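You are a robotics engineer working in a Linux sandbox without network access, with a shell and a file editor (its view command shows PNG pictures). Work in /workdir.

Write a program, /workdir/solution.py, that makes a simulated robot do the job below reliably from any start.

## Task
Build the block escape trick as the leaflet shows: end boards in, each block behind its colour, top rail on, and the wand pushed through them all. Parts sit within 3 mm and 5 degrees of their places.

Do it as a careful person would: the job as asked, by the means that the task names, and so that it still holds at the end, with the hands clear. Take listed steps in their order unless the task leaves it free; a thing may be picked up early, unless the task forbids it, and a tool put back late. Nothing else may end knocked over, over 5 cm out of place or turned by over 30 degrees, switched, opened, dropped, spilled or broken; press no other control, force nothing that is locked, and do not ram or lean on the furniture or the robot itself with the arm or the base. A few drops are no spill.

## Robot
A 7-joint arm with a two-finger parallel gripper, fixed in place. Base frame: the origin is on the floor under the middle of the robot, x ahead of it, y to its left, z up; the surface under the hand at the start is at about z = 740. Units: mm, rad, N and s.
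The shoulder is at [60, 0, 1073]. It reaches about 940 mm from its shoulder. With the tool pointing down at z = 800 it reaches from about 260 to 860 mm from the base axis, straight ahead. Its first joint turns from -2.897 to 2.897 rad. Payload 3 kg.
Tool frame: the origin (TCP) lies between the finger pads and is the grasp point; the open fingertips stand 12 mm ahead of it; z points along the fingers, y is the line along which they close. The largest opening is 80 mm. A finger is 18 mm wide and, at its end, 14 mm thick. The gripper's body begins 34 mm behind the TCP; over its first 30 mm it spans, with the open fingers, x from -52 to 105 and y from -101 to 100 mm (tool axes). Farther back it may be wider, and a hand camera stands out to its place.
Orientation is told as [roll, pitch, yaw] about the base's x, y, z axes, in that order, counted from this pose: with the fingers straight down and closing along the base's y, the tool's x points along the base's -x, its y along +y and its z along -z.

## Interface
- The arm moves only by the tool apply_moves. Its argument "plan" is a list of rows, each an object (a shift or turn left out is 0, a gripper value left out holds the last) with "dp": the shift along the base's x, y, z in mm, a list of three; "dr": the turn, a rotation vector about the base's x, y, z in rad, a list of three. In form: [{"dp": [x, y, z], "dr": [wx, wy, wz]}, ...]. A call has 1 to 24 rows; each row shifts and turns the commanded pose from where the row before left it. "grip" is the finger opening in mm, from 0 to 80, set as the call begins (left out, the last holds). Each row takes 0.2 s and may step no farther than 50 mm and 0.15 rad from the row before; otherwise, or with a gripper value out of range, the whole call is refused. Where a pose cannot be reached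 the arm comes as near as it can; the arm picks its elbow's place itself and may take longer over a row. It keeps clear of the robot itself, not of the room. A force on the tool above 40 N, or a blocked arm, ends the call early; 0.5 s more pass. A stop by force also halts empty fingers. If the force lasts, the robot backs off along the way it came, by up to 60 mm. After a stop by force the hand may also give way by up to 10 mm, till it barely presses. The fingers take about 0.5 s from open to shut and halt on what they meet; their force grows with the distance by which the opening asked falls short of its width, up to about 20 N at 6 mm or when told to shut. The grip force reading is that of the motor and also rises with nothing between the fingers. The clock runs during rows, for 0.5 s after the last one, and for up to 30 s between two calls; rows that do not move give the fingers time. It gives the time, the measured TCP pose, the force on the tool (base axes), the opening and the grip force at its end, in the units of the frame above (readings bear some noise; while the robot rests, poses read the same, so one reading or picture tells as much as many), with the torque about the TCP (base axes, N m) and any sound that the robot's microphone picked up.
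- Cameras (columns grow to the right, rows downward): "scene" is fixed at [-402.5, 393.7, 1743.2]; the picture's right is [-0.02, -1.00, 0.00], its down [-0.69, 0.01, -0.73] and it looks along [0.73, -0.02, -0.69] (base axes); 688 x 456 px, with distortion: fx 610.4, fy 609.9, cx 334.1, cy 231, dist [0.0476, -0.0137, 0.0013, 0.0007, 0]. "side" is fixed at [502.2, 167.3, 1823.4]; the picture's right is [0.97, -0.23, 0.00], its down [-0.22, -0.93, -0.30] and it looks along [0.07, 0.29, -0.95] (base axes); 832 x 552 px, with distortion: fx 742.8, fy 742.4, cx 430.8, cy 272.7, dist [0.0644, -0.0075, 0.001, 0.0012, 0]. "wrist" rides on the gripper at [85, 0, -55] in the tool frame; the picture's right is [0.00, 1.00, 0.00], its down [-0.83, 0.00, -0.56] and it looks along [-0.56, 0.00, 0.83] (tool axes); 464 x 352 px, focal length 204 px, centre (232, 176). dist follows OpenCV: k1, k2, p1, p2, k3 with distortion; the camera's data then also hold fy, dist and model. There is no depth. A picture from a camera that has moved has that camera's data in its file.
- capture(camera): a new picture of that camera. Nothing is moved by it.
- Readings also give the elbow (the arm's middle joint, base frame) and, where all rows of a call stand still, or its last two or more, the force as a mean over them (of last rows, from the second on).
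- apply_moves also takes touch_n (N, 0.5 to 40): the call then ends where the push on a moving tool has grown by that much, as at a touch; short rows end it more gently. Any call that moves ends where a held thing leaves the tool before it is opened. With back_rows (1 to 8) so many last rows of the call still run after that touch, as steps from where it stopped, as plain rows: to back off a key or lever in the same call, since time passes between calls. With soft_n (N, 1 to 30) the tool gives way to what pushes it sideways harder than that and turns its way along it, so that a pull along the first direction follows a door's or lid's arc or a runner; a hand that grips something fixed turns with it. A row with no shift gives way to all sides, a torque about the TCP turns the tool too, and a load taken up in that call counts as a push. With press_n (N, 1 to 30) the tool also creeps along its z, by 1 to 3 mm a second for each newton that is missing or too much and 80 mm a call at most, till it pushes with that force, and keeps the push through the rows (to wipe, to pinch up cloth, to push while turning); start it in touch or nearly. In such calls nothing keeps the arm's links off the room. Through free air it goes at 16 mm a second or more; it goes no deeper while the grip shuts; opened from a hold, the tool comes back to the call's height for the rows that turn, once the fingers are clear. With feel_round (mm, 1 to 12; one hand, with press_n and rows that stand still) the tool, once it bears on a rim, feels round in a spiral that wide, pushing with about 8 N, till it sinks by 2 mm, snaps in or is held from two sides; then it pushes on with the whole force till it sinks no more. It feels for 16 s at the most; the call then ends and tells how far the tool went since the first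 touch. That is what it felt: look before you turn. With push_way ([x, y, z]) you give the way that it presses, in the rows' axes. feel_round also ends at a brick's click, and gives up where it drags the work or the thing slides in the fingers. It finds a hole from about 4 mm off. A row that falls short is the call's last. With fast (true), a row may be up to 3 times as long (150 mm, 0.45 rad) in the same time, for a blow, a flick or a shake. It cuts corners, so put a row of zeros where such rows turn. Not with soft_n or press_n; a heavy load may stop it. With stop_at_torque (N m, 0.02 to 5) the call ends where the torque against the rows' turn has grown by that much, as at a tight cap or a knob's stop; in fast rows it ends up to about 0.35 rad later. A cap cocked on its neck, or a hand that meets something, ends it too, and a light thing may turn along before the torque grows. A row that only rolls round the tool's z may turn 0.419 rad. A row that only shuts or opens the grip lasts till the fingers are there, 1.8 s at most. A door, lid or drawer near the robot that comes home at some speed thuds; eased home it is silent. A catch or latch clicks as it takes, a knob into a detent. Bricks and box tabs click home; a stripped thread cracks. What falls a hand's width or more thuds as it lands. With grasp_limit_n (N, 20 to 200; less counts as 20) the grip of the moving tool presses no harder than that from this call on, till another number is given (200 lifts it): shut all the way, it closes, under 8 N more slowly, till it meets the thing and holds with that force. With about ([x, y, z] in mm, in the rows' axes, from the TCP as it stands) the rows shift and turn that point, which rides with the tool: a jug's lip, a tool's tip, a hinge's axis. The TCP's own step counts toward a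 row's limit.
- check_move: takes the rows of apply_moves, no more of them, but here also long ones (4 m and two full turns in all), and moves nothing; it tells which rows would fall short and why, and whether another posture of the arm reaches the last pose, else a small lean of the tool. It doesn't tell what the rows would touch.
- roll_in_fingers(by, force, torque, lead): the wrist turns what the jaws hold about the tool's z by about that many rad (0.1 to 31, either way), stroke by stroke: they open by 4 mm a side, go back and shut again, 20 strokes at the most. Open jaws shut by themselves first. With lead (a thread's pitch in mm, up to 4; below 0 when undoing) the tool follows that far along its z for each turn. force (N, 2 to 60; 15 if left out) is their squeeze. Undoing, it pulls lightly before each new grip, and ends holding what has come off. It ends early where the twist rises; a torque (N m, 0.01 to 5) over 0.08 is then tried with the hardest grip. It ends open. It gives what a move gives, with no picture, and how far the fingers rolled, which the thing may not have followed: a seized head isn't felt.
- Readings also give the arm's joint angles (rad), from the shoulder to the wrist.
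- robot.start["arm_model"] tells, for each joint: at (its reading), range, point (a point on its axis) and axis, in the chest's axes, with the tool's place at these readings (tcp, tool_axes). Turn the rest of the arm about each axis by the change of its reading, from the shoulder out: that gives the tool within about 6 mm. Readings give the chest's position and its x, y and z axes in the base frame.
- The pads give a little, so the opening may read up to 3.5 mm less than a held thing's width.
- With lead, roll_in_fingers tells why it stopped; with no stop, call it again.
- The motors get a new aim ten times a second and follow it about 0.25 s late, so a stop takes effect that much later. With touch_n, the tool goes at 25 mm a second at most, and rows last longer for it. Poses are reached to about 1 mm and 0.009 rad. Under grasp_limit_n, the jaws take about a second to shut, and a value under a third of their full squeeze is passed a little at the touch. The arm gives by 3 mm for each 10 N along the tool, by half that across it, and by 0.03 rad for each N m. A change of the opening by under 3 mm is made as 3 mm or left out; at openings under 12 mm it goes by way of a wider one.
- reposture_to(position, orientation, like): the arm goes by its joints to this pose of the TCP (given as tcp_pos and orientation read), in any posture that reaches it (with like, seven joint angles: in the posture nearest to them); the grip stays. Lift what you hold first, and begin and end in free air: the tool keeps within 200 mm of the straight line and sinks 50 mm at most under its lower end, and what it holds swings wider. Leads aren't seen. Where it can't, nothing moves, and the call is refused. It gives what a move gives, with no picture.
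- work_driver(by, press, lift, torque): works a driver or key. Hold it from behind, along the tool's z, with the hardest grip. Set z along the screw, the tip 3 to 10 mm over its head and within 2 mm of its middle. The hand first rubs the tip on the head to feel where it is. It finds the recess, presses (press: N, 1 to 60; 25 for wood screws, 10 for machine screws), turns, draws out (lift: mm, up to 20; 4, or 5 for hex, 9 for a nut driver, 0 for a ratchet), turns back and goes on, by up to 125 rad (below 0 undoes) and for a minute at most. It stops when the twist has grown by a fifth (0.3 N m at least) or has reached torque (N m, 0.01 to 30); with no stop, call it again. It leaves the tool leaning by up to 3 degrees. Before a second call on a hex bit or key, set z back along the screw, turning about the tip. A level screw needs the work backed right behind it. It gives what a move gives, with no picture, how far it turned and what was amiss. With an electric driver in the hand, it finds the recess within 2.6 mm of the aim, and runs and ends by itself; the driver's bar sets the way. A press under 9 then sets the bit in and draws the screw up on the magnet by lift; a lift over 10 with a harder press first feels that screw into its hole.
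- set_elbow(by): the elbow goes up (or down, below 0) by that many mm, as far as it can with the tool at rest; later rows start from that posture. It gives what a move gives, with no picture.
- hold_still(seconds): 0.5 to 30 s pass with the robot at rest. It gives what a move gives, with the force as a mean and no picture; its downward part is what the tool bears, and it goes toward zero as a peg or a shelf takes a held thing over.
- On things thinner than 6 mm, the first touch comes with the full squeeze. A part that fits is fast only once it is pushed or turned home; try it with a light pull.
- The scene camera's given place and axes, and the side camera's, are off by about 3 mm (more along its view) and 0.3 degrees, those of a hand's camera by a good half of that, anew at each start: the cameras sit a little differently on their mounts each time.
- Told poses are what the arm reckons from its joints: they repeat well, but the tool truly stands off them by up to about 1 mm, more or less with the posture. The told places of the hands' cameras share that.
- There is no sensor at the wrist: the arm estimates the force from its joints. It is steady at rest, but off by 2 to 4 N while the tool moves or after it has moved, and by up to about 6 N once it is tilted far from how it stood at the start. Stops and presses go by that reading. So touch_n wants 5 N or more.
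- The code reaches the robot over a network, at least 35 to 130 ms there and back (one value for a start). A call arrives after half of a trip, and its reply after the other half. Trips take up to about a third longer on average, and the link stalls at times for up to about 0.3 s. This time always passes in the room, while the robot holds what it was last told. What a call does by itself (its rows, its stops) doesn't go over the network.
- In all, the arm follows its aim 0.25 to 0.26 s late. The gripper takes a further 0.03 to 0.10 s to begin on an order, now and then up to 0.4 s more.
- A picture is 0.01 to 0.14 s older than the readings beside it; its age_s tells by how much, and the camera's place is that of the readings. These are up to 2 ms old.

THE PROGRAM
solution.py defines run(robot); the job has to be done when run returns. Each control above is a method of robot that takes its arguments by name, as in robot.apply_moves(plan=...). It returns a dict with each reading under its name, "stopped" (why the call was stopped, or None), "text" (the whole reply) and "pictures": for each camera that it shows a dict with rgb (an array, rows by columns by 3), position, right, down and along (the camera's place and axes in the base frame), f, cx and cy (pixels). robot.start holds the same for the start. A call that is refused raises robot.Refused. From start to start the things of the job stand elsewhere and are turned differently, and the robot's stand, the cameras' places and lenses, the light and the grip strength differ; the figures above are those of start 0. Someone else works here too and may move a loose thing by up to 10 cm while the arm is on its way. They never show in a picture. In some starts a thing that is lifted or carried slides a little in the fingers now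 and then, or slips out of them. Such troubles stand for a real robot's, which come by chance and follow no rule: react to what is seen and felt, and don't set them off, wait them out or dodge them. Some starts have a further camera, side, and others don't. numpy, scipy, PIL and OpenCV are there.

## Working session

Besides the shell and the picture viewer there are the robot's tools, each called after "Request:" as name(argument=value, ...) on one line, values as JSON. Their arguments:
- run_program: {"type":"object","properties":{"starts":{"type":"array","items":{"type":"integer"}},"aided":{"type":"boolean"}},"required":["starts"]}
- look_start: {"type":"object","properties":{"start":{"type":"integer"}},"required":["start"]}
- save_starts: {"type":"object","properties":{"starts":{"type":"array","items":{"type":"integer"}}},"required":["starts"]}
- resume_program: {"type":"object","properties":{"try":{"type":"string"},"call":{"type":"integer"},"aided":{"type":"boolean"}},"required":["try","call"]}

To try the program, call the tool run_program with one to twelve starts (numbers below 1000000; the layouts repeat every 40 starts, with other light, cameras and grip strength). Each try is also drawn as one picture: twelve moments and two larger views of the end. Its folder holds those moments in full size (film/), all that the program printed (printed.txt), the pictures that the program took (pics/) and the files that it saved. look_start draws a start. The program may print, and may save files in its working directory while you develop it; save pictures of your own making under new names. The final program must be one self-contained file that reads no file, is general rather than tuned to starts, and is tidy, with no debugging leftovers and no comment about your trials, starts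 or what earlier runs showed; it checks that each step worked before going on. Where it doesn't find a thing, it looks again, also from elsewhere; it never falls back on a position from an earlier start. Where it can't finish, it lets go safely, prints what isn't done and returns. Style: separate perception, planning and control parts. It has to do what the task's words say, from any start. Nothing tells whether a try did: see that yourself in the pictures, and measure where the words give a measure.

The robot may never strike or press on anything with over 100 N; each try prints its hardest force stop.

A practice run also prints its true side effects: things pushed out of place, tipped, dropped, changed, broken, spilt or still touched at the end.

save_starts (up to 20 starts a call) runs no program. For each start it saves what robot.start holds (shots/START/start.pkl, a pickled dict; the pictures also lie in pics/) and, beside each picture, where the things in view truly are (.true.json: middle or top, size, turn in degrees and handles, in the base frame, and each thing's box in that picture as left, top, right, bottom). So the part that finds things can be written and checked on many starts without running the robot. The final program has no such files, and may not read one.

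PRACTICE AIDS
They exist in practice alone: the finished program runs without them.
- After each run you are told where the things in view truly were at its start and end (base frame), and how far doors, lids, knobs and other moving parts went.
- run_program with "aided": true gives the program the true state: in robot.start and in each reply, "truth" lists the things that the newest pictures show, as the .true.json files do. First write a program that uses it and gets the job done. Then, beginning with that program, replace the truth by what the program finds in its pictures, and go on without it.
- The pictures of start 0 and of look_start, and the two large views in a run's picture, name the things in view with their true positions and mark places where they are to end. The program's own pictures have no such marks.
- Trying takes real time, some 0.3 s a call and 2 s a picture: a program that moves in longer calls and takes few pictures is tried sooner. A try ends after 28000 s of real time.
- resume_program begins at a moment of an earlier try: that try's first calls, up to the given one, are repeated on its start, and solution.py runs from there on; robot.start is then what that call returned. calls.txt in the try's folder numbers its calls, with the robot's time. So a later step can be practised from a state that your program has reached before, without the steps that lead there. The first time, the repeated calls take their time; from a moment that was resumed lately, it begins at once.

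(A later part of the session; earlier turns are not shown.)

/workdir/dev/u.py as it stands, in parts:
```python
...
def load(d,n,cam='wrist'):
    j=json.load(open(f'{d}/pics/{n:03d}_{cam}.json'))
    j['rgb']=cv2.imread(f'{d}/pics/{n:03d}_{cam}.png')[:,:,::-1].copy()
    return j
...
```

```bash
cd /workdir && cat src/25_scene.py && cat dev/hook.py && cat dev/t42.py dev/calls.py
```

```text
SEATED = 2.5, 4 * DEG


class Sighting:
    """How much the views speak for a shape at a pose: in all (gain), and for each sample in sight (quality)."""

    def __init__(self, shape, pose, views, blockers, match=0.0):
        (self.gain,), (self.sight,) = rate(shape, pose[None], views, 0.5, blockers=blockers)
        self.pose, self.match, self.quality = pose, match, self.gain / max(self.sight, 15)
        self.merit = self.quality + self.match

    @staticmethod
    def of(shape, fit, views, blockers):
        """That of a fit or, if the views clearly bear it out better, that of one of its lookalikes."""
        match = fit.match if fit.seen > 15 else 0.0
        sightings = [Sighting(shape, fit.pose @ other, views, blockers, match) for other in shape.lookalikes]
        return max(sightings, key=lambda one: one.gain - 0.2 * one.sight + 2.0 * (one is sightings[0]))

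    def beats(self, other, share, lead):
        return self.gain > other.gain + share * abs(other.gain) + lead


def workplace(step):
    """Places on a grid over all that lies ahead of the robot."""
    places = disc(np.zeros(2), 1050, step)
    return places[(np.linalg.norm(places, axis=1) > 400) & (np.abs(np.arctan2(*places.T[::-1]) - 0.5) < 1.5)]


class Thing:
    def __init__(self, name, shape):
        self.name, self.shape = name, shape
        self.pose = self.seat = self.whereabouts = None
        self.views, self.places = [], []

    def lose(self, whereabouts):
        self.pose, self.seat, self.views, self.whereabouts = None, None, [], whereabouts[:2].copy()


class Scene:
    """What is known of the things on the table, and of the camera."""

    def __init__(self):
        self.plinth = Thing('plinth', PLINTH)
        self.block_tray, self.wand_tray = Thing('block tray', BLOCK_TRAY), Thing('wand tray', WAND_TRAY)
        self.basket, self.leaflet = Thing('basket', BASKET), Thing('leaflet', LEAFLET)
        self.boards = [Thing('end board', BOARD) for _ in range(2)]
        self.blocks = {colour: Thing(colour + ' block', shape) for colour, shape in BLOCKS.items()}
        self.rail, self.wand = Thing('top rail', RAIL), Thing('wand', WAND)
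        self.furniture = [self.plinth, self.block_tray, self.wand_tray, self.basket, self.leaflet]
        self.parts = [*self.blocks.values(), *self.boards, self.rail, self.wand]
        self.mount, self.cast = np.eye(4), 1.0
        self.overview, self.dots = [], []

    def solids(self, *without):
        things = [t for t in self.furniture + self.parts if t.pose is not None and t not in without]
        return sum((t.shape.solids.at(t.pose) for t in things), Boxes())

    def blockers(self, *things):
        return self.solids(*things, self.block_tray, self.wand_tray).grown(-0.3)

    def seated(self):
        return [part for part in self.parts if part.seat is not None]

    def vacant(self, part):
        """Those of a part's places that no other part is in."""
        return [place for place in part.places if all(other.seat is not place for other in self.parts if other is not part)]

    def loose(self, *without):
        return [part for part in self.parts if part.seat is None and part.pose is not None and part not in without]

    def take_overview(self, views):
        self.overview, self.cast = views, colour_cast(views)
        for view in views:
            view.cast = self.cast

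    def calibrate(self, views):
        """Finds how the camera truly sits on the hand, from views of the plinth from several sides."""
        pose = self.plinth.pose
        for group, blur, give in ((views + self.overview, 5, 2.5), (views, 2, 1.0)):
            level = upright(*pose[:2, 3], TABLE + PLINTH_TOP, yaw_of(pose))
            fit = Fit(PLINTH, level, group, slack((10, 10, 0.1), (0.05, 0.05, 3)), blur=blur,
                      mount=slack([give] * 3, [0.08 * give] * 3))
            pose = Sighting.of(PLINTH, fit, group, Boxes()).pose
        if fit.match > 0.4:
            self.mount = inverse(views[0].told) @ views[0].pose
            self.plinth.pose, self.plinth.views = pose, views
        for view in self.overview:
            view.pose = view.told @ self.mount
        return fit.match > 0.4

    def read_dots(self, views):
        """Notes the colours of the plinth's dots, from one end to the other; tells whether each is plain to see."""
        dots = carry(self.plinth.pose, [(x, DOT_Y, PLINTH_TOP) for x in POCKET_X])
        seen = sum(np.array([pick(view.evidence(colour, 1), view.project(dots), cv2.BORDER_CONSTANT) for colour in BLOCKS])
                   for view in views)
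        shares = seen[..., 0] / np.maximum(seen[..., 1], 1)
        order = max(itertools.permutations(range(6)), key=lambda rows: shares[rows, range(6)].sum())
        if shares[order, range(6)].min() < 0.2:
            return False
        self.dots = [list(BLOCKS)[row] for row in order]
        self.plinth.shape = plinth_shape(self.dots)
        return True

    def polish(self, thing, pose, views, blockers):
        """Fits a thing that is near this pose. A part may be askew; print on other things may mislead the fit."""
        shape = thing.shape
        level = Sighting.of(shape, Fit(shape, pose, views, RESTING, blockers, blur=2.5), views, blockers)
        if thing in self.parts:
            other = Sighting.of(shape, Fit(shape, level.pose, views, ASKEW, blockers, blur=4), views, blockers)
        else:
            other = Sighting(shape, pose, views, blockers, level.match)
        return other if other.beats(level, 0.12, 3) else level

    def adopt(self, thing, poses, views, expected=False):
        """Takes the best of these poses for the thing's, if the views bear it out; a pose in its place counts for more."""
        blockers = self.blockers(thing)
        sightings = [self.polish(thing, pose, views, blockers) for pose in poses]
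        best = max(sightings, key=lambda one: one.gain * (1.5 if self.seat_of(thing, one.pose) else 1.0))
        tests = best.quality > thing.shape.least, best.merit > (0.66 if thing in self.parts else 0.5)
        if not (any(tests) if expected else all(tests)):
            return False
        thing.pose, thing.views = best.pose, list(views)
        return True

    def locate(self, thing, views, centre=None, radius=140, leaning=False):
        """Searches the views for a thing, round a centre or everywhere, and in its places on the plinth."""
        if thing is self.plinth and self.seated():
            return self.locate_assembly(views, centre, radius)
        shape = thing.shape
        places = workplace(shape.step) if centre is None else disc(centre, radius, shape.step)
        poses = resting_poses(shape, places, 1.4 * shape.step, shape.rests)
        if thing is self.leaflet:
            poses = poses[(unit(poses[:, :2, 3]) * poses[:, :2, 1]).sum(1) > 0.5]
        if thing not in self.parts:
            return self.adopt(thing, search(shape, poses, shape.step, views)[:3], views)
        ground = Ground(self.solids(thing, *self.loose()))
        groups = [search(shape, ground.settle(shape, poses), shape.step, views, ground)]
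        if leaning:
            step = 1.4 * shape.step
            poses = ground.prop(shape, resting_poses(shape, disc(centre, radius, step), 1.4 * step, shape.leans))
            groups.append(search(shape, poses, step, views, freedoms=(SLIDING, TIPPING)))
        found = [pose for group in groups for pose in group[shape.solids.clearance(group, self.solids(thing)) > -7][:4]]
        seats = [place.pose for place in self.vacant(thing)]
        if seats:
            seats = map(self.in_holes, range(-264, 265, 6)) if thing is self.wand else seats
            blockers = self.blockers(thing)
            found.append(max(seats, key=lambda seat: Sighting(shape, seat, views, blockers).gain))
        return bool(found) and self.adopt(thing, found, views)

    def nearby(self, shape, pose, views, blockers, step=3.0):
        """The best pose within a few steps of this one."""
        changes = steps_of(shape, SLIDING * [[1], [1], [0.7]], step * np.array([0, -1, 1, -2, 2, -3, 3]))
        return search(shape, spun(pose[None], changes)[0], step, views, blockers=blockers)[0]

    def track(self, thing, views):
        """Finds a thing again in new views; tells whether it still is about where it was, as far as they show."""
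        if thing is self.wand and thing.seat and abs(self.wand_offset()) < 40:
            return self.track_in_holes(views)
        before, earlier, blockers = thing.pose, thing.views[-2:], self.blockers(thing)
        if not self.adopt(thing, [before, self.nearby(thing.shape, before, views, blockers)], views, expected=True):
            return Sighting(thing.shape, before, views, blockers).sight < 20
        if earlier and np.linalg.norm(thing.pose[:3, 3] - before[:3, 3]) < 3:
            self.adopt(thing, [thing.pose], earlier + views, expected=True)
        return True

    def track_in_holes(self, views):
        """Finds how far the wand is in, where little more than its tips may show; tells whether it may be there."""
        blockers, offset = self.blockers(self.wand), self.wand_offset()
        stiffness = slack((2, 0.7, 0.7), (0.01, 0.2, 0.2), self.plinth.pose[:3, :3])

        def fitted_near(middle):
            fits = (Fit(WAND, self.in_holes(middle + step), views, stiffness, blockers) for step in (0, -2, 2, -4, 4))
            return max((Sighting.of(WAND, fit, views, blockers) for fit in fits), key=lambda sighting: sighting.merit)

        likeliest = max(offset + np.arange(-100, 101, 2), key=lambda at: Sighting(WAND, self.in_holes(at), views, blockers).gain)
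        firm, slid = fitted_near(offset), fitted_near(likeliest)
        best = slid if slid.quality > WAND.least and slid.beats(firm, 0.1, 3) else firm
        self.wand.pose = best.pose
        return best.sight < 45 or best.quality > 0.1

    def in_sight(self, thing, view):
        corners = thing.shape.solids.at(thing.pose).corners()
        ahead = carry(inverse(view.pose), corners)[:, 2] > 0
        hidden = (self.blockers(thing) + view.hand).hide(corners + 2 * Z, view.eye)
        return np.mean(ahead & view.frames(view.project(corners)) & ~hidden) > 0.6

    def refresh(self, things, views):
        """Looks near by for those of the things that the views do not show where they are believed to be."""
        for thing in things:
            showing = [view for view in views if thing.pose is not None and self.in_sight(thing, view)]
            if not showing:
                continue
            shape, earlier, blockers = thing.shape, thing.views, self.blockers(thing)
            old = Sighting(shape, thing.pose, showing, blockers)
            if old.quality < 0.8 * shape.least and self.locate(thing, views, old.pose[:3, 3], 115):
                if Sighting(shape, thing.pose, views, blockers).gain < 1.5 * max(old.gain, 0) + 12:
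                    thing.pose, thing.views = old.pose, earlier

    def assembly(self):
        """The plinth and the parts that are seated in it, as one shape."""
        members = [(thing.shape, inverse(self.plinth.pose) @ thing.pose) for thing in [self.plinth] + self.seated()]
        return joined(members, PLINTH.step, least=0.18)

    def over_assembly(self, whole, pose):
        """What may hide the assembly at a pose: other things, and its own members."""
        return self.blockers(self.plinth, *self.seated()) + whole.solids.at(pose).grown(-0.6)

    def sight_assembly(self, whole, pose, views):
        return Sighting(whole, pose, views, self.over_assembly(whole, pose))

    def locate_assembly(self, views, centre, radius):
        whole, blockers = self.assembly(), self.blockers(self.plinth, *self.seated())
        poses = resting_poses(whole, disc(centre, radius, whole.step), 1.4 * whole.step, whole.rests)
        fits = (Fit(whole, pose, views, RESTING, blockers) for pose in [self.plinth.pose, *search(whole, poses, whole.step, views)[:2]])
        best = max((self.sight_assembly(whole, fit.pose, views) for fit in fits), key=lambda sighting: sighting.gain)
        if best.quality < whole.least or best.gain < 20:
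            return False
        self.move_plinth(best.pose)
        return True

    def track_plinth(self, views):
        """Fits the plinth anew, for it may be nudged and the arm errs in each posture; tells whether it may be there."""
        whole, pose = self.assembly(), self.plinth.pose
        fit = Fit(PLINTH, pose, views, slack((1, 1, 0.7), (0.1, 0.1, 0.15)), self.blockers(self.plinth))
        best = self.sight_assembly(whole, fit.pose if fit.match > 0.45 and apart(fit.pose, pose)[0] < 2.5 else pose, views)
        if best.sight > 30 and best.quality < 0.45:
            near = self.nearby(whole, pose, views, self.over_assembly(whole, pose), step=2.5)
            fit = Fit(whole, near, views, slack((2, 2, 0.7), (0.1, 0.1, 0.5)), self.blockers(self.plinth, *self.seated()))
            nudged = self.sight_assembly(whole, fit.pose, views)
            best = nudged if nudged.quality > 0.27 and nudged.beats(best, 0.25, 6) else best
        self.move_plinth(best.pose)
        return best.sight < 40 or best.quality > 0.2

    def move_plinth(self, pose):
        for part in self.seated():
            part.pose, part.views = pose @ inverse(self.plinth.pose) @ part.pose, []
        self.plinth.pose = pose

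    def in_holes(self, offset):
        """The pose of the wand as it lies in the holes, so far off the middle."""
        return self.plinth.pose @ shift(offset, 0, WAND_Z)

    def wand_offset(self):
        return (inverse(self.plinth.pose) @ self.wand.pose)[0, 3]

    def seat_of(self, part, pose):
        """The place that a part is in at this pose, if any; the wand has its place once its tip is in a hole."""
        if part is self.wand and part.places:
            axis = carry(inverse(self.in_holes(0)) @ pose, np.outer(np.linspace(-WAND_END, WAND_END, 50), X))
            inmost = axis[np.abs(axis[:, 0]).argmin()]
            inside = abs(inmost[0]) < SLOT_X and np.hypot(*inmost[1:]) < 7 and abs(unit(axis[-1] - axis[0])[0]) > 0.98
            return part.places[0] if inside else None
        return next((p for p in self.vacant(part) if np.less(part.shape.distance(pose, p.pose), SEATED).all()), None)

    def track_held(self, thing, view):
        """Finds how a thing sits between the fingers, where it may have slid or swung."""
        shape, axes, blockers = thing.shape, view.tool[:3, :3], self.blockers(thing)
        swings = np.arange(-0.55, 0.56, 3.5 / shape.radius)
        changes = np.array([(x, 0, z, 0, swing, 0) for x, z in disc(np.zeros(2), 20, 4) for swing in swings])
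        starts = view.tool @ spun(np.eye(4)[None], changes)[0] @ inverse(view.tool) @ thing.pose
        far = search(shape, starts, 4.0, [view], freedoms=[np.kron(np.eye(2), axes.T)[[2, 0, 4]]], blockers=blockers)

        def fitted(start, shifts, turns, blur):
            return Sighting.of(shape, Fit(shape, start, [view], slack(shifts, turns, axes), blockers, blur), [view], blockers)

        options = [(0.0, fitted(thing.pose, (1, 0.4, 0.7), (0.5, 0.7, 0.3), 2)), (0.07, fitted(thing.pose, (3, 0.5, 3), (1, 3, 0.5), 4))]
        options += [(0.17, fitted(start, (3, 0.5, 3), (5, 4, 0.5), 3)) for start in far[:3]]
        _, best = max(options, key=lambda option: option[1].merit - option[0])
        if best.merit < 0.5:
            return False
        thing.pose = best.pose
        return True

    def bare_table(self, places, radius):
        """Which of the places have bare table all round them in the overview."""
        points = np.insert(places[:, None] + disc(np.zeros(2), radius, radius / 2), 2, TABLE, axis=2)
        seen = sum(pick(view.evidence('oak', 3), view.project(points), cv2.BORDER_CONSTANT) for view in self.overview)
        return (seen[..., 0] > 0.4 * np.maximum(seen[..., 1], 0.5)).all(1)
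# ---- development hook: logs calls, views and estimates against the truth
import pickle, time, traceback, json
np.set_printoptions(precision=1, suppress=True, linewidth=200)
LOG = dict(views=[], events=[], calls=[])
STATE = dict(truth={}, clock=0.0, n=0, pic=0)
NAMES = {'plinth': 'weighted plinth', 'wand': 'black wand', 'basket': 'washing basket', 'leaflet': 'block escape leaflet'}
LINES = []


def say(*a):
    LINES.append(' '.join(map(str, (f"[{STATE['clock']:.0f}s c{STATE['n']} p{STATE['pic']}]", *a))))


class Proxy:
    def __init__(self, robot):
        self.robot = robot

    def __getattr__(self, name):
        target = getattr(self.robot, name)
        if name in ('start', 'Refused'):
            return target

        def call(**k):
            r = target(**k)
            STATE['n'] += 1
            STATE['clock'] = r.get('clock', STATE['clock'])
            if name == 'capture':
                STATE['pic'] += 1
                STATE['raw'] = r['pictures']['wrist']
                STATE['truth'] = r.get('truth') or []
            else:
                STATE['reply'] = r
                LOG['calls'].append((STATE['n'], name, k, {q: v for q, v in r.items() if q not in ('pictures', 'truth')}))
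                if (r['stopped'] and 'as was asked' not in str(r['stopped']) and 'it sank' not in str(r['stopped'])) or 'out of reach' in r['text']:
                    say('   STOP', r['stopped'], [l[:160] for l in r['text'].split('\n') if 'reach' in l], r['tcp_pos'], r['force'], r['finger_gap'], r['joint angles'])
                heard = [l for l in r['text'].split('\n') if 'sound' in l or 'thud' in l]
                if heard:
                    say('   SOUND', heard)
            return r
        return call


def off_truth(thing):
    ts = [t for t in STATE['truth'] or [] if t['name'] == NAMES.get(thing.name, thing.name)]
    if not ts or thing.pose is None:
        return ''
    t = min(ts, key=lambda t: np.linalg.norm(np.array(t['centre']) - thing.pose[:3, 3]))
    return f"err {thing.pose[:3, 3] - t['centre']} {wrap(yaw_of(thing.pose) - t.get('yaw', 0) * DEG, np.pi) / DEG:.1f}" + (f" tilt{t['tilt']}" if t.get('tilt', 0) > 2 else '')


def rel(a, b):
    m, s = difference(np.eye(4), inverse(a) @ b)
    return f'{m} {s / DEG}'


def wrap_method(cls, name, after=None, before=None):
    inner = getattr(cls, name)

    def outer(self, *a, **k):
        ctx = before(self, *a, **k) if before else None
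        try:
            r = inner(self, *a, **k)
        except Setback as e:
            if not getattr(e, 'told', False):
                say('SETBACK in', name, ':', e, STATE.get('feel') if name in ('insert', 'seize') else ''); e.told = True
            if name == 'insert':
                event('miss', self.load and self.load.thing, place=a[0].pose, goal=a[1], misses=a[0].misses - 1, at=STATE['felt'])
            raise
        if after:
            after(self, r, ctx, *a, **k)
        return r
    setattr(cls, name, outer)


def event(kind, thing, **k):
    LOG['events'].append(dict(kind=kind, pic=STATE['pic'], call=STATE['n'], name=thing and thing.name, pose=thing and thing.pose is not None and thing.pose.copy(), **k))


def qual(sc, t, views):
    if t.pose is None:
        return ''
    s = Sighting(t.shape, t.pose, views, sc.blockers(t))
    return 'q%.0f/%.2f' % (s.gain, s.quality)


def after_look(b, v, ctx, *a):
    v.n = STATE['pic']
    LOG['views'].append(dict(n=v.n, call=STATE['n'], pic=STATE['raw'], tool=v.tool, gap=b.arm.gap, mount=b.scene.mount, cast=b.scene.cast, truth=STATE['truth'],
                             poses=[(t.name, None if t.pose is None else t.pose.copy(), t.seat is not None) for t in b.scene.furniture + b.scene.parts],
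                             load=b.load and (b.load.thing.name, b.load.grasp['pose'].copy())))


def desc(T):
    p = polar(T); return 'r%.0f tw%.0f p%.0f ro%.0f' % (p[0], p[3] / DEG, p[4] / DEG, p[5] / DEG)


def after_feel(a, r, c, pose, step=5):
    if step<5 and not r: say('     touch', rel(pose, a.pose), STATE['reply']['force'])
    STATE['feel'] = f"felt {rel(pose, a.pose)} {STATE['reply']['force']} gap {a.gap}"; STATE['felt'] = a.pose


wrap_method(Builder, 'look', after_look)
wrap_method(Arm, 'feel', after_feel)
wrap_method(Scene, 'locate', lambda sc, r, c, t, views, *a, **k: say('locate', t.name, r, t.pose[:3, 3] if r else '', qual(sc, t, views) if r else '', off_truth(t) if r else ''))
wrap_method(Scene, 'calibrate', lambda sc, r, c, views: say('calibrate', r, rel(np.eye(4), sc.mount), off_truth(sc.plinth)))
wrap_method(Scene, 'track', lambda sc, r, c, t, v: (event('track', t), say('  track', t.name, r, rel(c, t.pose), qual(sc, t, v), off_truth(t), ('SEAT ' + rel(t.seat.pose, t.shape.nearest(t.pose, t.seat.pose))) if t.seat and t.shape is not WAND else 'OFFSET %.1f' % sc.wand_offset() if t.seat else '')), lambda sc, t, v: t.pose)
wrap_method(Scene, 'track_held', lambda sc, r, c, t, v: (event('held', t), say('  held', t.name, r, rel(c, t.pose), qual(sc, t, [v]), off_truth(t))), lambda sc, t, v: t.pose)
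wrap_method(Scene, 'track_plinth', lambda sc, r, c, v: (event('plinth', sc.plinth), say('  plinth', r, rel(c, sc.plinth.pose), 'q%.2f' % sc.sight_assembly(sc.assembly(), sc.plinth.pose, v).quality, off_truth(sc.plinth))), lambda sc, v: sc.plinth.pose)
wrap_method(Builder, 'seize', lambda b, r, c, t, g, gap: say('SEIZE', t.name, f"w{g['width']:.0f} gap{gap:.0f} at", g['pose'][:3, 3], desc(b.arm.pose), 'read', b.arm.gap, 'off', rel(g['pose'], b.load.grasp['pose'])))
wrap_method(Builder, 'insert', lambda b, r, c, place, goal: (event('in', b.load.thing, place=place.pose, goal=goal, misses=place.misses, at=b.arm.pose, spare=not place.anchor), say('INSERT', desc(goal), 'spare' if not place.anchor else 'mouth ' + STATE.get('mouth', ''), 'end', rel(place.pose, b.load.thing.shape.nearest(b.load.pose(b.arm.pose), place.pose)), STATE['reply']['stopped'] and 'touch', STATE['reply']['force'])))
wrap_method(Arm, 'settle', lambda a, r, c, goal, back, lever: STATE.update(mouth=f"{c[0]} -> {rel(goal, a.pose)} n{STATE['n'] - c[1]}"), lambda a, goal, back, lever: (rel(goal, a.pose), STATE['n']))
wrap_method(Builder, 'hunt', None, lambda b, t: say('HUNT', t.name))
wrap_method(Builder, 'inspect', None, lambda b, t: say('INSPECT'))
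wrap_method(Builder, 'push_wand', lambda b, r, c: say('PUSHED to %.1f' % b.scene.wand_offset(), STATE['feel']))
for _n in ('travel', 'move', 'approach', 'present', 'check', 'deliver', 'carry_on', 'calibrate'):
    wrap_method(Builder, _n)
_run = run


def run(robot):
    t0 = time.process_time()
    try:
        _run(Proxy(robot))
        verdict(robot)
    except BaseException:
        say('CRASH', traceback.format_exc())
        raise
    finally:
        say('cpu', round(time.process_time() - t0))
        pickle.dump(LOG, open('log.pkl', 'wb'))
        open('hook.txt', 'w').write('\n'.join(LINES) + '\n')
wrap_method(Arm, 'feel_round', lambda a, r, c, way: say('   EASE', (a.pose - c)[:3, 3], str(STATE['reply']['stopped'])[18:70]), lambda a, way: a.pose)


def verdict(robot):
    T = robot.capture(camera='scene').get('truth') or []
    T += [t for t in STATE['truth'] if not any(t['name'] == u['name'] and np.linalg.norm(np.subtract(t['centre'], u['centre'])) < 5 for u in T)]
    P = [t for t in T if t['name'] == 'weighted plinth']
    if not P:
        return
    P = upright(*P[0]['centre'], P[0]['yaw'] * DEG)
    goal = {c + ' block': (x, 0, 26) for c, x in zip(['green', 'red', 'yellow', 'purple', 'orange', 'blue'], POCKET_X)}
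    goal.update({'top rail': (0, 0, 52), 'black wand': (0, 0, 25), 'end board': (117.5, 0, 31)})
    out = []
    for t in T:
        if t['name'] in goal:
            p = carry(inverse(P), t['centre'])
            d = p - np.array(goal[t['name']]) * ((np.sign(p[0]), 1, 1) if 'board' in t['name'] else 1)
            a = abs(wrap(t['yaw'] * DEG - yaw_of(P), np.pi)) / DEG
            out.append((np.linalg.norm(d), a, t['name'], d))
    w = [o for o in out if 'wand' in o[2]]
    say('VERDICT n', len(out), 'worst %.1f %s' % max((o[0], o[2]) for o in out), 'yaw %.0f' % max(o[1] for o in out), 'wand', w and w[0][3])
from vis import *
d=glob.glob(f'/workdir/runs/{sys.argv[1]}*')[0]; C=pickle.load(open(d+'/log.pkl','rb'))['calls']
aim=None
for n,name,k,r in C:
    rows=k.get('plan',[]); P=np.array(r['tcp_pos'])
    if aim is None: aim=P.copy(); continue
    if rows: aim=aim+np.sum([x['dp'] for x in rows],0)
    if int(sys.argv[2])<=n<=int(sys.argv[3]): print(n,len(rows),np.sum([x['dp'] for x in rows],0).round(1) if rows else '',{q:v for q,v in k.items() if q!='plan'},P,'err',P-aim,r['force'],(r['stopped'] or '')[:150])
    if r['stopped'] or 'out of reach' in r['text'] or 'press_n' in k: aim=P.copy()
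from vis import *
d=glob.glob(f'/workdir/runs/{sys.argv[1]}*')[0]; C=pickle.load(open(d+'/log.pkl','rb'))['calls']
for n,name,k,r in C:
    if int(sys.argv[2])<=n<=int(sys.argv[3]):
        rows=k.get('plan',[]); print(n,name,len(rows),np.sum([x['dp'] for x in rows],0).round(1) if rows else '',{q:v for q,v in k.items() if q!='plan'},r['clock'],r['tcp_pos'],r['joint angles'],(r['stopped'] or '')[:40],'REACH' if 'out of reach' in r['text'] else '')
```

```bash
cd /workdir && grep -n "EASE" runs/018_start*/hook.txt | cut -c1-160; grep -n -B6 -A8 "EASE" runs/018_start95/hook.txt | cut -c1-200 | head -60
```

```text
runs/018_start88/hook.txt:62:[197s c113 p27]    EASE [-2.5  0.  -3.9] it sank and bears again, or is held from two sides; 
runs/018_start90/hook.txt:71:[364s c173 p38]    EASE [ -0.4   0.  -10.5] 
runs/018_start94/hook.txt:95:[305s c177 p41]    EASE [-2.6  1.  -2.6] 
runs/018_start95/hook.txt:24:[83s c36 p12]    EASE [ -0.4  -1.1 -11.1] it sank and bears again, or is held from two sides; 
runs/018_start95/hook.txt:62:[196s c108 p26]    EASE [-3.7 -4.  -4.1] 
18-[67s c26 p11] SEIZE end board w12 gap26 at [0.  0.3 9. ] r817 tw-20 p-10 ro0 read 11.8 off [ 0.1  0.  -0.4] [0. 0. 0.]
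19-[74s c30 p12]   held end board True [0.  0.6 0.4] [0.1 0.1 0. ] q10/0.23 err [ 0.2 -1.6  0.3] -0.0
20-[74s c30 p12]   plinth True [ 0.5 -0.1 -0.7] [0. 0. 0.] q0.59 err [ 1.1 -0.9 -0.7] -0.2
21-[77s c33 p12]      touch [ -3.2   0.2 -15.3] [ 0.2 -0.1 -0.2] [0.3, -0.6, 1.4]
22-[78s c34 p12]      touch [ -2.4  -0.  -14.7] [-0. -0.  0.] [0.9, -0.9, 0.5]
23-[80s c35 p12]      touch [ -2.5   0.  -14.5] [ 0.   0.1 -0. ] [0.9, -0.9, -0.5]
24:[83s c36 p12]    EASE [ -0.4  -1.1 -11.1] it sank and bears again, or is held from two sides; 
25-[83s c36 p12] INSERT r647 tw31 p-10 ro0 mouth [-0.2  0.1 -0.5] [ 0.2 -0.1 -0.2] -> [-0.2  0.1 -0.5] [ 0.2 -0.1 -0.2] n0 end [0.2 1.1 1.1] [0.4 0.4 0.6] touch [0.0, -0.4, -0.2]
26-[86s c39 p13]   plinth True [0.  0.  0.2] [-0.  0.  0.] q0.59 err [ 1.1 -0.9 -0.5] -0.2
27-[86s c39 p13]   track end board True [0.6 0.1 0.1] [ 0. -0.  2.] q19/0.27 err [ 0.5  0.  -0.3] 1.8 SEAT [0.6 0.1 0.1] [ 0. -0.  2.]
28-[89s c41 p14]   track end board True [ 0.  -0.  -0.1] [-0.2  0.1 -0.2] q22/0.27 err [ 0.7 -0.3  0.8] 0.1 
29-[94s c44 p14] SEIZE end board w12 gap26 at [0. 0. 9.] r795 tw-13 p-0 ro-0 read 11.8 off [-0.3  0.  -0.2] [ 0.  -0.1  0. ]
30-[99s c48 p15]   held end board True [ 0.3 -0.1  0.3] [ 0.4  0.  -0. ] q22/0.42 err [ 0.2 -0.3  0.2] -0.2
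31-[99s c48 p15]   plinth True [0.1 0.2 1.5] [-0.  0.  0.] q0.66 err [ 0.9 -1.   1. ] -0.1
32-[102s c51 p15] SETBACK in insert : the end board did not go in felt [ -0.5   0.4 -19. ] [0.1 0.2 0.1] [0.0, -0.2, -1.6] gap 10.8
--
56-[166s c97 p25] SEIZE green block w32 gap46 at [-0.  0.  6.] r741 tw67 p0 ro0 read 31.7 off [ 0.3  0.  -0.1] [0. 0. 0.]
57-[171s c101 p26]   held green block True [0.3 0.1 0.3] [-0.3  0.1  0. ] q37/0.33 err [ 0.2 -1.4 -0.2] -0.5
58-[171s c101 p26]   plinth True [-0.   0.  -0.1] [-0. -0. -0.] q0.25 err [ 1.8 -1.6  0.2] -0.2
59-[177s c105 p26]      touch [-0.3 -0.3 -5.9] [-0.1  0.3  0.5] [1.1, -2.2, -0.5]
60-[178s c106 p26]      touch [ 0.4  0.3 -6.2] [-0.1 -0.3 -0.4] [0.4, -1.2, 1.0]
61-[179s c107 p26]      touch [-0.4 -0.1 -5.9] [ 0. -0.  0.] [0.5, -0.6, 1.1]
62:[196s c108 p26]    EASE [-3.7 -4.  -4.1] 
63-[196s c108 p26] INSERT r633 tw119 p0 ro0 mouth [-0.1  0.7  0.1] [-0.1  0.1  0.3] -> [ 0.4 -0.4 -0.1] [0.  0.1 0.3] n1 end [ 2.   4.5 -0.7] [-0.   0.2  0.8] None [-0.7, 8.7, 3.7]
64-[200s c111 p27]   plinth True [ 1.1  2.6 -0.3] [ 0.   0.  -0.9] q0.31 err [ 1.7 -0.6 -0.1] -0.1
65-[200s c111 p27]   track green block True [ 0.3 -0.2 -0.7] [-0.   0.  -0.9] q8/0.19 err [ 0.6  0.  -0.5] -1.0 SEAT [ 0.3 -0.2 -0.7] [-0.   0.  -0.9]
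66-[203s c113 p28]   track blue block True [-0.1  0.1 -0.2] [-0.1 -0.1  0.1] q69/0.50 err [ 0.9 -0.2 -0.4] 0.4 
67-[208s c116 p28] SETBACK in seize : the blue block could not be gripped felt [-3.7  2.5  3.7] [-0.5 -0.3  0.1] [2.6, -0.8, 0.9] gap 45.6
68-[215s c119 p29]   track blue block True [ 0.1 -0.   0.1] [-0.1 -0.1 -0. ] q68/0.49 err [ 1.  -0.1 -0.3] 0.3 
69-[220s c122 p29] SETBACK in seize : the blue block could not be gripped felt [ 3.7 -2.9  3.3] [-0.6 -0.1 -0. ] [-0.2, -1.1, -0.6] gap 45.6
70-[221s c124 p30]   track blue block True [ 0.  -0.1  0. ] [-0.1 -0.2  0.1] q53/0.44 err [ 1.  -0.2 -0.3] 0.4 
```

```bash
cd /workdir && cd dev && python3 t42.py 018_start95 104 118 | cut -c1-260; python3 - <<'E'
import pickle,glob
for run,ns in (('018_start95',(36,108)),('018_start90',(173,)),('018_start94',(177,))):
    C=pickle.load(open(f'/workdir/runs/{run}/log.pkl','rb'))['calls']
    for n,name,k,r in C:
        if n in ns: print(run,n,r['text'][:900].replace('\n',' | '),'\n')
E
```

```text
104 2 [0.3 0.4 0. ] {} [562.4 386.  795.3] err [ 0.2 -0.2  0.1] [0.2, 0.1, -0.6] 
105 5 [  0.    0.  -10.5] {'touch_n': 7.0} [562.1 386.6 790.6] err [-0.1  0.4  5.9] [1.1, -2.2, -0.5] stopped in row 5: the force on the tool changed by as much as was asked; the commanded pose now lies on the row's line, as far along as the tool got
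106 3 [ 0.   0.  -5.9] {'touch_n': 7.0} [562.3 386.2 791. ] err [ 0.2 -0.4  6.3] [0.4, -1.2, 1.0] stopped in row 2: the force on the tool changed by as much as was asked; the commanded pose now lies on the row's line, as far along as the tool got
107 3 [ 0.   0.  -6.3] {'touch_n': 7.0} [562.  386.5 790.6] err [-0.3  0.3  5.9] [0.5, -0.6, 1.1] stopped in row 3: the force on the tool changed by as much as was asked; the commanded pose now lies on the row's line, as far along as the tool got
108 2 [0 0 0] {'press_n': 6, 'feel_round': 2, 'push_way': [0.0029574126297535947, -0.001468586130571219, -0.9999945484677972]} [558.3 382.5 786.5] err [-3.7 -4.  -4.1] [-0.7, 8.7, 3.7] 
109 3 [0. 0. 0.] {'grip': 41.0} [558.3 382.7 786.7] err [0.  0.2 0.2] [-1.4, 1.4, -1.3] 
110 4 [-0.1  0.4 70. ] {} [557.2 378.1 852.5] err [-1.  -4.8 -4. ] [-0.2, -0.6, -2.3] 
112 14 [-269.3  258.   -18.7] {'grip': 46.0} [288.  636.3 834.2] err [-0.9 -4.6 -3.6] [-0.1, -0.9, -0.8] 
114 3 [ -0.2   0.  -40.2] {'grip': 46.0} [288.2 636.1 794.2] err [-0.5 -4.8 -3.4] [1.8, -1.0, 0.9] 
115 6 [  0.2  -0.1 -30. ] {'touch_n': 7.0} [288.5 636.4 763.9] err [-0.4 -4.4 -3.7] [2.6, -0.8, 0.9] 
116 5 [-0.3  0.1 70. ] {} [288.1 635.9 833.6] err [-0.5 -5.  -4. ] [-0.7, -0.3, -0.9] 
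117 24 [ 0.   0.  27.4] {'grip': 46.0} [288.2 636.2 860.8] err [-0.4 -4.7 -4.2] [1.4, -1.0, -1.3] 
118 4 [  0.    0.  -27.4] {'grip': 46.0} [288.  635.8 834.1] err [-0.6 -5.1 -3.5] [1.0, -0.3, -0.3] 
018_start95 36 clock: 82.9 | tcp_pos: [585.5, 375.0, 795.5] | orientation: [-0.007, -0.169, 1.177] | force: [0.0, -0.4, -0.2] | mean force: [0.86, -1.5, 2.7] | moment: [0.18, 0.11, 0.16] | finger_gap: 11.8 | grip_force: 41.5 | joint angles: [0.78, 0.668, -0.157, 1.92, 0.419, 0.44, -0.881] | elbow: [254.0, 174.0, 1269.9] | joints allow a turn about the tool's z of: [3.316, -3.665] | the tool went since the first touch: [-0.3, -0.7, -10.8] | chest position: [-0.0, -0.0, 1072.9] | chest axes: [[1.0, 0.0, 0.0], [0.0, 1.0, 0.0], [0.0, 0.0, 1.0]] | stopped in row 2: it sank and bears again, or is held from two sides; the commanded pose is now the measured one 

018_start95 108 clock: 196.5 | tcp_pos: [558.3, 382.5, 786.5] | orientation: [0.005, 0.004, 2.75] | force: [-0.7, 8.7, 3.7] | mean force: [1.31, -0.61, 4.69] | moment: [0.18, 0.01, -0.29] | finger_gap: 31.7 | grip_force: 41.8 | joint angles: [0.585, 0.672, 0.072, 1.888, -0.089, 0.588, -2.037] | elbow: [274.9, 149.0, 1269.0] | joints allow a turn about the tool's z of: [4.712, -2.094] | the tool went since the first touch: [-3.6, -4.2, -3.9] | chest position: [-0.1, 0.1, 1072.9] | chest axes: [[1.0, 0.0, 0.0001], [0.0, 1.0, -0.0001], [-0.0001, 0.0001, 1.0]] 

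018_start90 173 clock: 364.3 | tcp_pos: [372.7, 482.5, 798.6] | orientation: [-0.007, 0.974, -2.789] | force: [4.7, 2.6, 8.0] | mean force: [-0.75, -0.7, 6.98] | moment: [0.11, -0.11, 0.08] | finger_gap: 43.5 | grip_force: 20.3 | joint angles: [0.972, 0.532, 0.127, 2.222, -2.142, 0.763, -0.438] | elbow: [180.9, 197.0, 1304.2] | joints allow a turn about the tool's z of: [2.618, -3.316] | the tool went since the first touch: [-0.3, -0.4, -0.3] | chest position: [-0.1, -0.0, 1073.1] | chest axes: [[1.0, -0.0001, 0.0], [0.0001, 1.0, 0.0], [0.0, 0.0, 1.0]] 

018_start94 177 clock: 305.1 | tcp_pos: [578.5, -79.8, 786.8] | orientation: [0.005, -0.018, 0.085] | force: [-0.2, -1.0, 5.1] | mean force: [-0.32, 0.13, 6.27] | moment: [0.26, 0.08, 0.09] | finger_gap: 31.6 | grip_force: 38.6 | joint angles: [2.112, -0.686, -2.347, 2.231, -0.93, 0.581, 0.389] | elbow: [236.9, -180.0, 1280.9] | joints allow a turn about the tool's z of: [2.094, -4.189] | the tool went since the first touch: [-3.0, 1.1, -0.1] | chest position: [-0.1, 0.1, 1073.0] | chest axes: [[1.0, 0.0, 0.0001], [0.0, 1.0, 0.0], [-0.0001, 0.0, 1.0]] 
```

```bash
cd /workdir && python3 - <<'E'
import pickle,glob,numpy as np
np.set_printoptions(precision=1,suppress=True)
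for d in sorted(glob.glob('runs/01[78]_*')):
    C=pickle.load(open(d+'/log.pkl','rb'))['calls']; aim=None; E=[]
    for n,name,k,r in C:
        rows=k.get('plan',[]); P=np.array(r['tcp_pos'])
        if aim is None: aim=P.copy(); continue
        if rows: aim=aim+np.sum([x['dp'] for x in rows],0)
        if r['stopped'] or 'out of reach' in r['text'] or 'press_n' in k: aim=P.copy(); continue
        if rows and 'touch_n' not in k and len(rows)<24: E.append(np.linalg.norm(P-aim))
    print(d,len(E),np.percentile(E,[50,90,99,100]))
E
grep -v "SOUND\|SETBACK in move\|plinth False" runs/018_start90/hook.txt | cut -c1-175 | sed -n 12,80p
```

```text
runs/017_start108 163 [0.9 1.7 2.3 2.5]
runs/017_start81 133 [0.8 1.2 2.1 3. ]
runs/017_start82 138 [0.6 1.5 5.1 5.3]
runs/017_start83 125 [0.7 2.  3.3 3.4]
runs/017_start84 122 [0.8 2.  2.5 2.5]
runs/017_start86 132 [0.7 1.3 2.9 3.3]
runs/017_start87 127 [0.8 2.1 5.6 5.8]
runs/017_start89 57 [0.9 1.6 1.9 2.1]
runs/018_start85 125 [0.6 1.1 1.3 1.4]
runs/018_start88 119 [0.6 1.1 2.3 2.5]
runs/018_start89 152 [0.5 0.9 2.4 2.6]
runs/018_start90 238 [1.  3.8 4.3 4.4]
runs/018_start92 125 [0.6 1.1 2.4 3.1]
runs/018_start93 109 [0.6 1.  2.3 2.6]
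runs/018_start94 187 [0.7 1.9 2.9 3.1]
runs/018_start95 108 [1.1 6.4 6.9 6.9]
[50s c22 p10] locate blue block True [283.9 654.8 761.8] q89/0.41 err [ 1.9  0.8 -0.2] -0.7
[50s c22 p10] locate orange block True [375.9 649.9 761.8] q156/0.58 err [ 1.9 -0.1 -0.2] -0.8
[50s c22 p10] locate purple block True [239.1 703.3 762.1] q111/0.48 err [2.1 0.3 0.1] -0.6
[50s c22 p10] locate end board True [353.  773.3 774.5] q53/0.25 err [3.  0.3 0.5] -0.1
[50s c22 p10] locate end board False   
[50s c22 p10] HUNT end board
[65s c26 p12] locate end board True [407.  714.2 774.8] q49/0.25 err [ 2.  -0.8  0.8] 0.5
[76s c28 p13]   track end board True [-0.2  0.3  0.3] [-0.   0.1 -0.5] q26/0.36 err [ 2.9 -0.1  0.8] -0.6 
[81s c31 p13] SEIZE end board w12 gap26 at [0.  0.7 8.9] r826 tw153 p20 ro0 read 12.0 off [-0.3  0.  -0.1] [0.  0.1 0. ]
[83s c33 p13]    STOP stopped in row 3: the held thing left the tool; the commanded pose is now the measured one [] [352.4, 772.4, 828.2] [-0.9, -0.9, 1.4] 0.0 [1.126, 1.091, 
[84s c34 p13] HUNT end board
[94s c39 p15] locate end board True [329.5 789.4 756.3] q122/0.55 err [ 2.5 -0.6  0.3] -0.0 tilt98
[117s c44 p15]      touch [ 5.8  0.1 -7.4] [ 0.1  0.  -0.2] [-1.3, -0.9, 2.1]
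[120s c46 p15] HUNT end board
[128s c50 p17] locate wand tray True [692.3 464.6 740.4] q13/0.27 
[128s c50 p17] locate top rail True [766.4 410.3 763.1] q46/0.36 err [-20.6  13.3   1.1] -0.8
[128s c50 p17] locate end board True [325.8 780.6 755.9] q105/0.47 err [ 2.8  0.6 -0.1] 2.8 tilt99
[165s c54 p17]      touch [ -0.5  -0.4 -19.1] [-0.1 -0.   0.3] [-0.5, 0.3, 2.1]
[168s c56 p17] HUNT yellow block
[174s c60 p19] locate yellow block True [286.7 728.5 762.2] q119/0.46 err [ 2.7 -0.5  0.2] -0.1
[185s c63 p20]   track end board True [-0. -0.  0.] [ 0. -0.  0.] q61/0.65 err [ 2.8  0.5 -0.2] 2.6 tilt99 
[191s c66 p20] SEIZE end board w44 gap53 at [10.6  0.  -4.5] r823 tw-117 p27 ro-0 read 43.8 off [-0.1  0.  -0.4] [0. 0. 0.]
[202s c71 p21]   held end board True [ 0.8 -0.3  0.5] [-0.1 -0.1 -0. ] q32/0.34 err [ 2.3 -0.1  0. ] 28.8 tilt91
[207s c74 p21]      touch [ 0.9  0.1 -0.9] [-0.1 -0.  -0.1] [-0.7, -0.3, 3.3]
[207s c74 p21] INSERT r582 tw58 p35 ro-0 spare end [-0.1  0.1  0.2] [ 0.  -0.  -0.1] touch [-0.7, -0.3, 3.3]
[213s c78 p22]   track end board True [-1.1  0.7  0.5] [ 0.7  0.  -0. ] q30/0.27 err [ 2.  -1.1 -1. ] 72.9 tilt90 
[217s c80 p23]   track end board True [-0.7 -0.4 -1.8] [-0.7 -0.1 -0. ] q43/0.36 err [ 0.9  0.4 -1.7] 43.0 tilt90 
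[222s c83 p23] SEIZE end board w44 gap58 at [13.  0.  3.] r579 tw59 p0 ro0 read 43.5 off [-0.4  0.   0.6] [0.  0.3 0. ]
[226s c87 p24]   held end board True [ 1.3 -0.1  0.6] [-0.2 -0.1 -0.1] q46/0.45 err [ 2.1 -0.4 -0.1] 3.0 tilt90
[230s c90 p24] INSERT r579 tw59 p0 ro-0 spare end [-0.5 -0.6  0.1] [-0.1 -0.1  0.2] None [-0.8, -1.3, 6.6]
[236s c94 p25]   track end board True [-1.2  1.2  1.1] [ 1.1  0.  -0.1] q31/0.28 err [ 2.5 -2.2 -1.1] -40.0 tilt90 
[239s c96 p26]   track end board True [-0.9 -0.8 -1.9] [-1.4 -0.1  0. ] q42/0.35 err [ 1.5 -0.4 -2. ] -29.1 tilt90 
[245s c99 p26] SEIZE end board w44 gap58 at [13.  0.  3.] r579 tw59 p-0 ro-0 read 43.5 off [-0.2  0.  -0. ] [0.  0.2 0. ]
[248s c103 p27]   held end board True [ 1.4 -0.1  0.8] [-0.  -0.4 -0.1] q45/0.44 err [ 1.7 -0.4 -0.6] 0.0 tilt90
[253s c106 p27] INSERT r578 tw59 p1 ro-0 spare end [-0.7 -0.5  0.1] [ 0.1 -0.   0.1] None [-0.4, -1.9, 6.7]
[259s c110 p28]   track end board True [-1.   0.9  1.3] [ 1.5  0.  -0.1] q27/0.24 err [ 2.8 -2.2 -0.9] -69.0 tilt90 
[262s c112 p29]   track end board True [-0.8 -0.5 -1.9] [-1.  -0.1 -0.1] q42/0.35 err [ 1.7 -0.6 -1.7] -1.1 tilt90 
[267s c115 p29] SEIZE end board w44 gap58 at [13.  0.  3.] r579 tw60 p-0 ro0 read 43.5 off [-0.2  0.   0.4] [0.  0.1 0. ]
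[271s c119 p30]   held end board True [ 1.2 -0.2  0.3] [ 0.1 -0.  -0. ] q44/0.43 err [ 2.3 -0.4 -0.7] -10.8 tilt90
[276s c122 p30]      touch [-0.3 -0.4 -2.1] [-0.  -0.3 -0.2] [-0.7, -0.6, 1.9]
[276s c122 p30] INSERT r578 tw59 p0 ro-0 spare end [-0.5 -0.4 -0.3] [ 0.2 -0.3 -0. ] touch [-0.7, -0.6, 1.9]
[282s c126 p31]   track end board True [-1.1  1.   1.3] [ 1.4  0.1 -0.1] q30/0.27 err [ 2.3 -1.1 -1. ] 22.9 tilt90 
[285s c128 p32]   track end board True [-0.9 -0.4 -1.8] [-0.7  0.  -0. ] q41/0.34 err [ 1.2  0.5 -1.8] 27.3 tilt90 
[290s c131 p32] SEIZE end board w44 gap58 at [13.  0.  3.] r578 tw60 p-0 ro0 read 43.5 off [ 0.3  0.  -0.3] [0.  0.2 0. ]
[294s c135 p33]   held end board True [ 1.5 -0.2  0.5] [-0.1 -0.2 -0.1] q47/0.46 err [ 1.6 -0.2 -0.6] 4.1 tilt89
[298s c138 p33] INSERT r578 tw59 p0 ro-0 spare end [-0.7 -0.2  0.2] [-0.4  0.1  0. ] None [-0.9, -1.9, 5.5]
[304s c142 p34]   track end board True [-1.   0.7  1.5] [ 1.1 -0.  -0.1] q30/0.27 err [ 1.9 -1.5 -0.9] -14.0 tilt90 
[308s c144 p35]   track end board True [-0.9 -0.3 -1.9] [-0.7 -0.1 -0. ] q42/0.35 err [ 0.7  0.  -1.8] 36.7 tilt90 
[313s c147 p35] SEIZE end board w44 gap58 at [13.  0.  3.] r578 tw59 p0 ro0 read 43.5 off [0.3 0.  0.2] [0.  0.3 0. ]
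[317s c151 p36]   held end board True [ 1.7 -0.2  0.6] [-0.1 -0.3 -0.1] q45/0.44 err [ 2.  -0.1 -0.2] 25.7 tilt90
[321s c154 p36] INSERT r578 tw59 p1 ro-0 spare end [-0.1 -0.5  0.4] [-0.3  0.2  0.1] None [1.2, -0.5, 5.6]
[327s c158 p37]   track end board True [-1.   1.   1.8] [ 1.3 -0.1 -0. ] q29/0.26 err [ 2.3 -1.9 -0.8] 10.9 tilt90 
[331s c161 p37] SEIZE end board w44 gap58 at [10.6  0.  10.5] r573 tw61 p-35 ro-0 read 43.5 off [0.4 0.  0.2] [0.  0.2 0. ]
[338s c165 p38]   held end board True [ 0.2  0.1 -3.3] [ 0.   0.  -0.2] q30/0.54 err [ 2.3 -1.5 -1.6] -0.5
[338s c165 p38]   plinth True [-1.   0.6 -0.2] [0.  0.  0.1] q0.62 err [ 3.1 -0.9 -0.2] -0.3
[344s c170 p38]      touch [ 9.5  0.5 -7. ] [0.1 0.1 0.4] [-0.1, -0.8, 3.0]
[345s c171 p38]      touch [10.1  0.1 -7.2] [-0.1  0.   0. ] [-0.5, -0.4, 3.0]
[346s c172 p38]      touch [ 9.8  0.2 -6.8] [-0.   0.   0.1] [0.0, 1.2, 1.4]
[364s c173 p38]    EASE [ -0.4   0.  -10.5] 
[364s c173 p38] INSERT r576 tw143 p55 ro-0 mouth [-0.1 -0.5  0.4] [-0.2  0.4  0.3] -> [-0.6  0.1  0.7] [ 0.1 -0.1  0.1] n2 end [ 0.4  0.4 -1. ] [-0.2  0.6  0.7] None [4.7, 2.6
[367s c176 p39]   plinth True [-0.2  0.1  0.3] [ 0.  -0.  -0.1] q0.62 err [ 3.3 -1.9  0.1] -0.4
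[367s c176 p39]   track end board True [0.4 0.4 0. ] [-0.   0.   0.7] q43/0.46 err [ 2.3 -0.8  0.1] -0.7 SEAT [0.4 0.4 0. ] [-0.   0.   0.7]
[371s c178 p40]   track end board True [ 0.2 -0.  -0.1] [-0.1 -0.2  0.6] q32/0.40 err [ 1.9 -0.6  0.7] 1.2 
[376s c181 p40] SETBACK in seize : the end board could not be gripped felt [-2.9 -0.6  2.7] [-0.5 -0.5  0.2] [-1.2, 0.1, 1.6] gap 26.4
[382s c184 p41]   track end board True [ 0.2  0.  -0.3] [-0.1 -0.  -0.5] q22/0.27 err [ 1.8 -0.5  0.4] 0.7 
[387s c187 p41] SETBACK in seize : the end board could not be gripped felt [2.4 0.5 3.1] [-0.7 -0.5  0.3] [-0.4, -0.3, 1.6] gap 26.4
[389s c189 p42]   track end board True [0.  0.2 0.2] [-0.  -0.3  0.1] q28/0.34 err [ 1.6 -0.6  0.6] 0.8 
[394s c192 p42] SETBACK in seize : the end board could not be gripped felt [3.3 1.  2.6] [-0.4 -0.2  0.5] [-0.7, -0.3, 0.6] gap 26.4
[397s c194 p43]   track end board True [0.  0.1 0.3] [ 0.1 -0.3 -0.3] q40/0.33 err [ 1.5 -0.7  1. ] 0.5 
```

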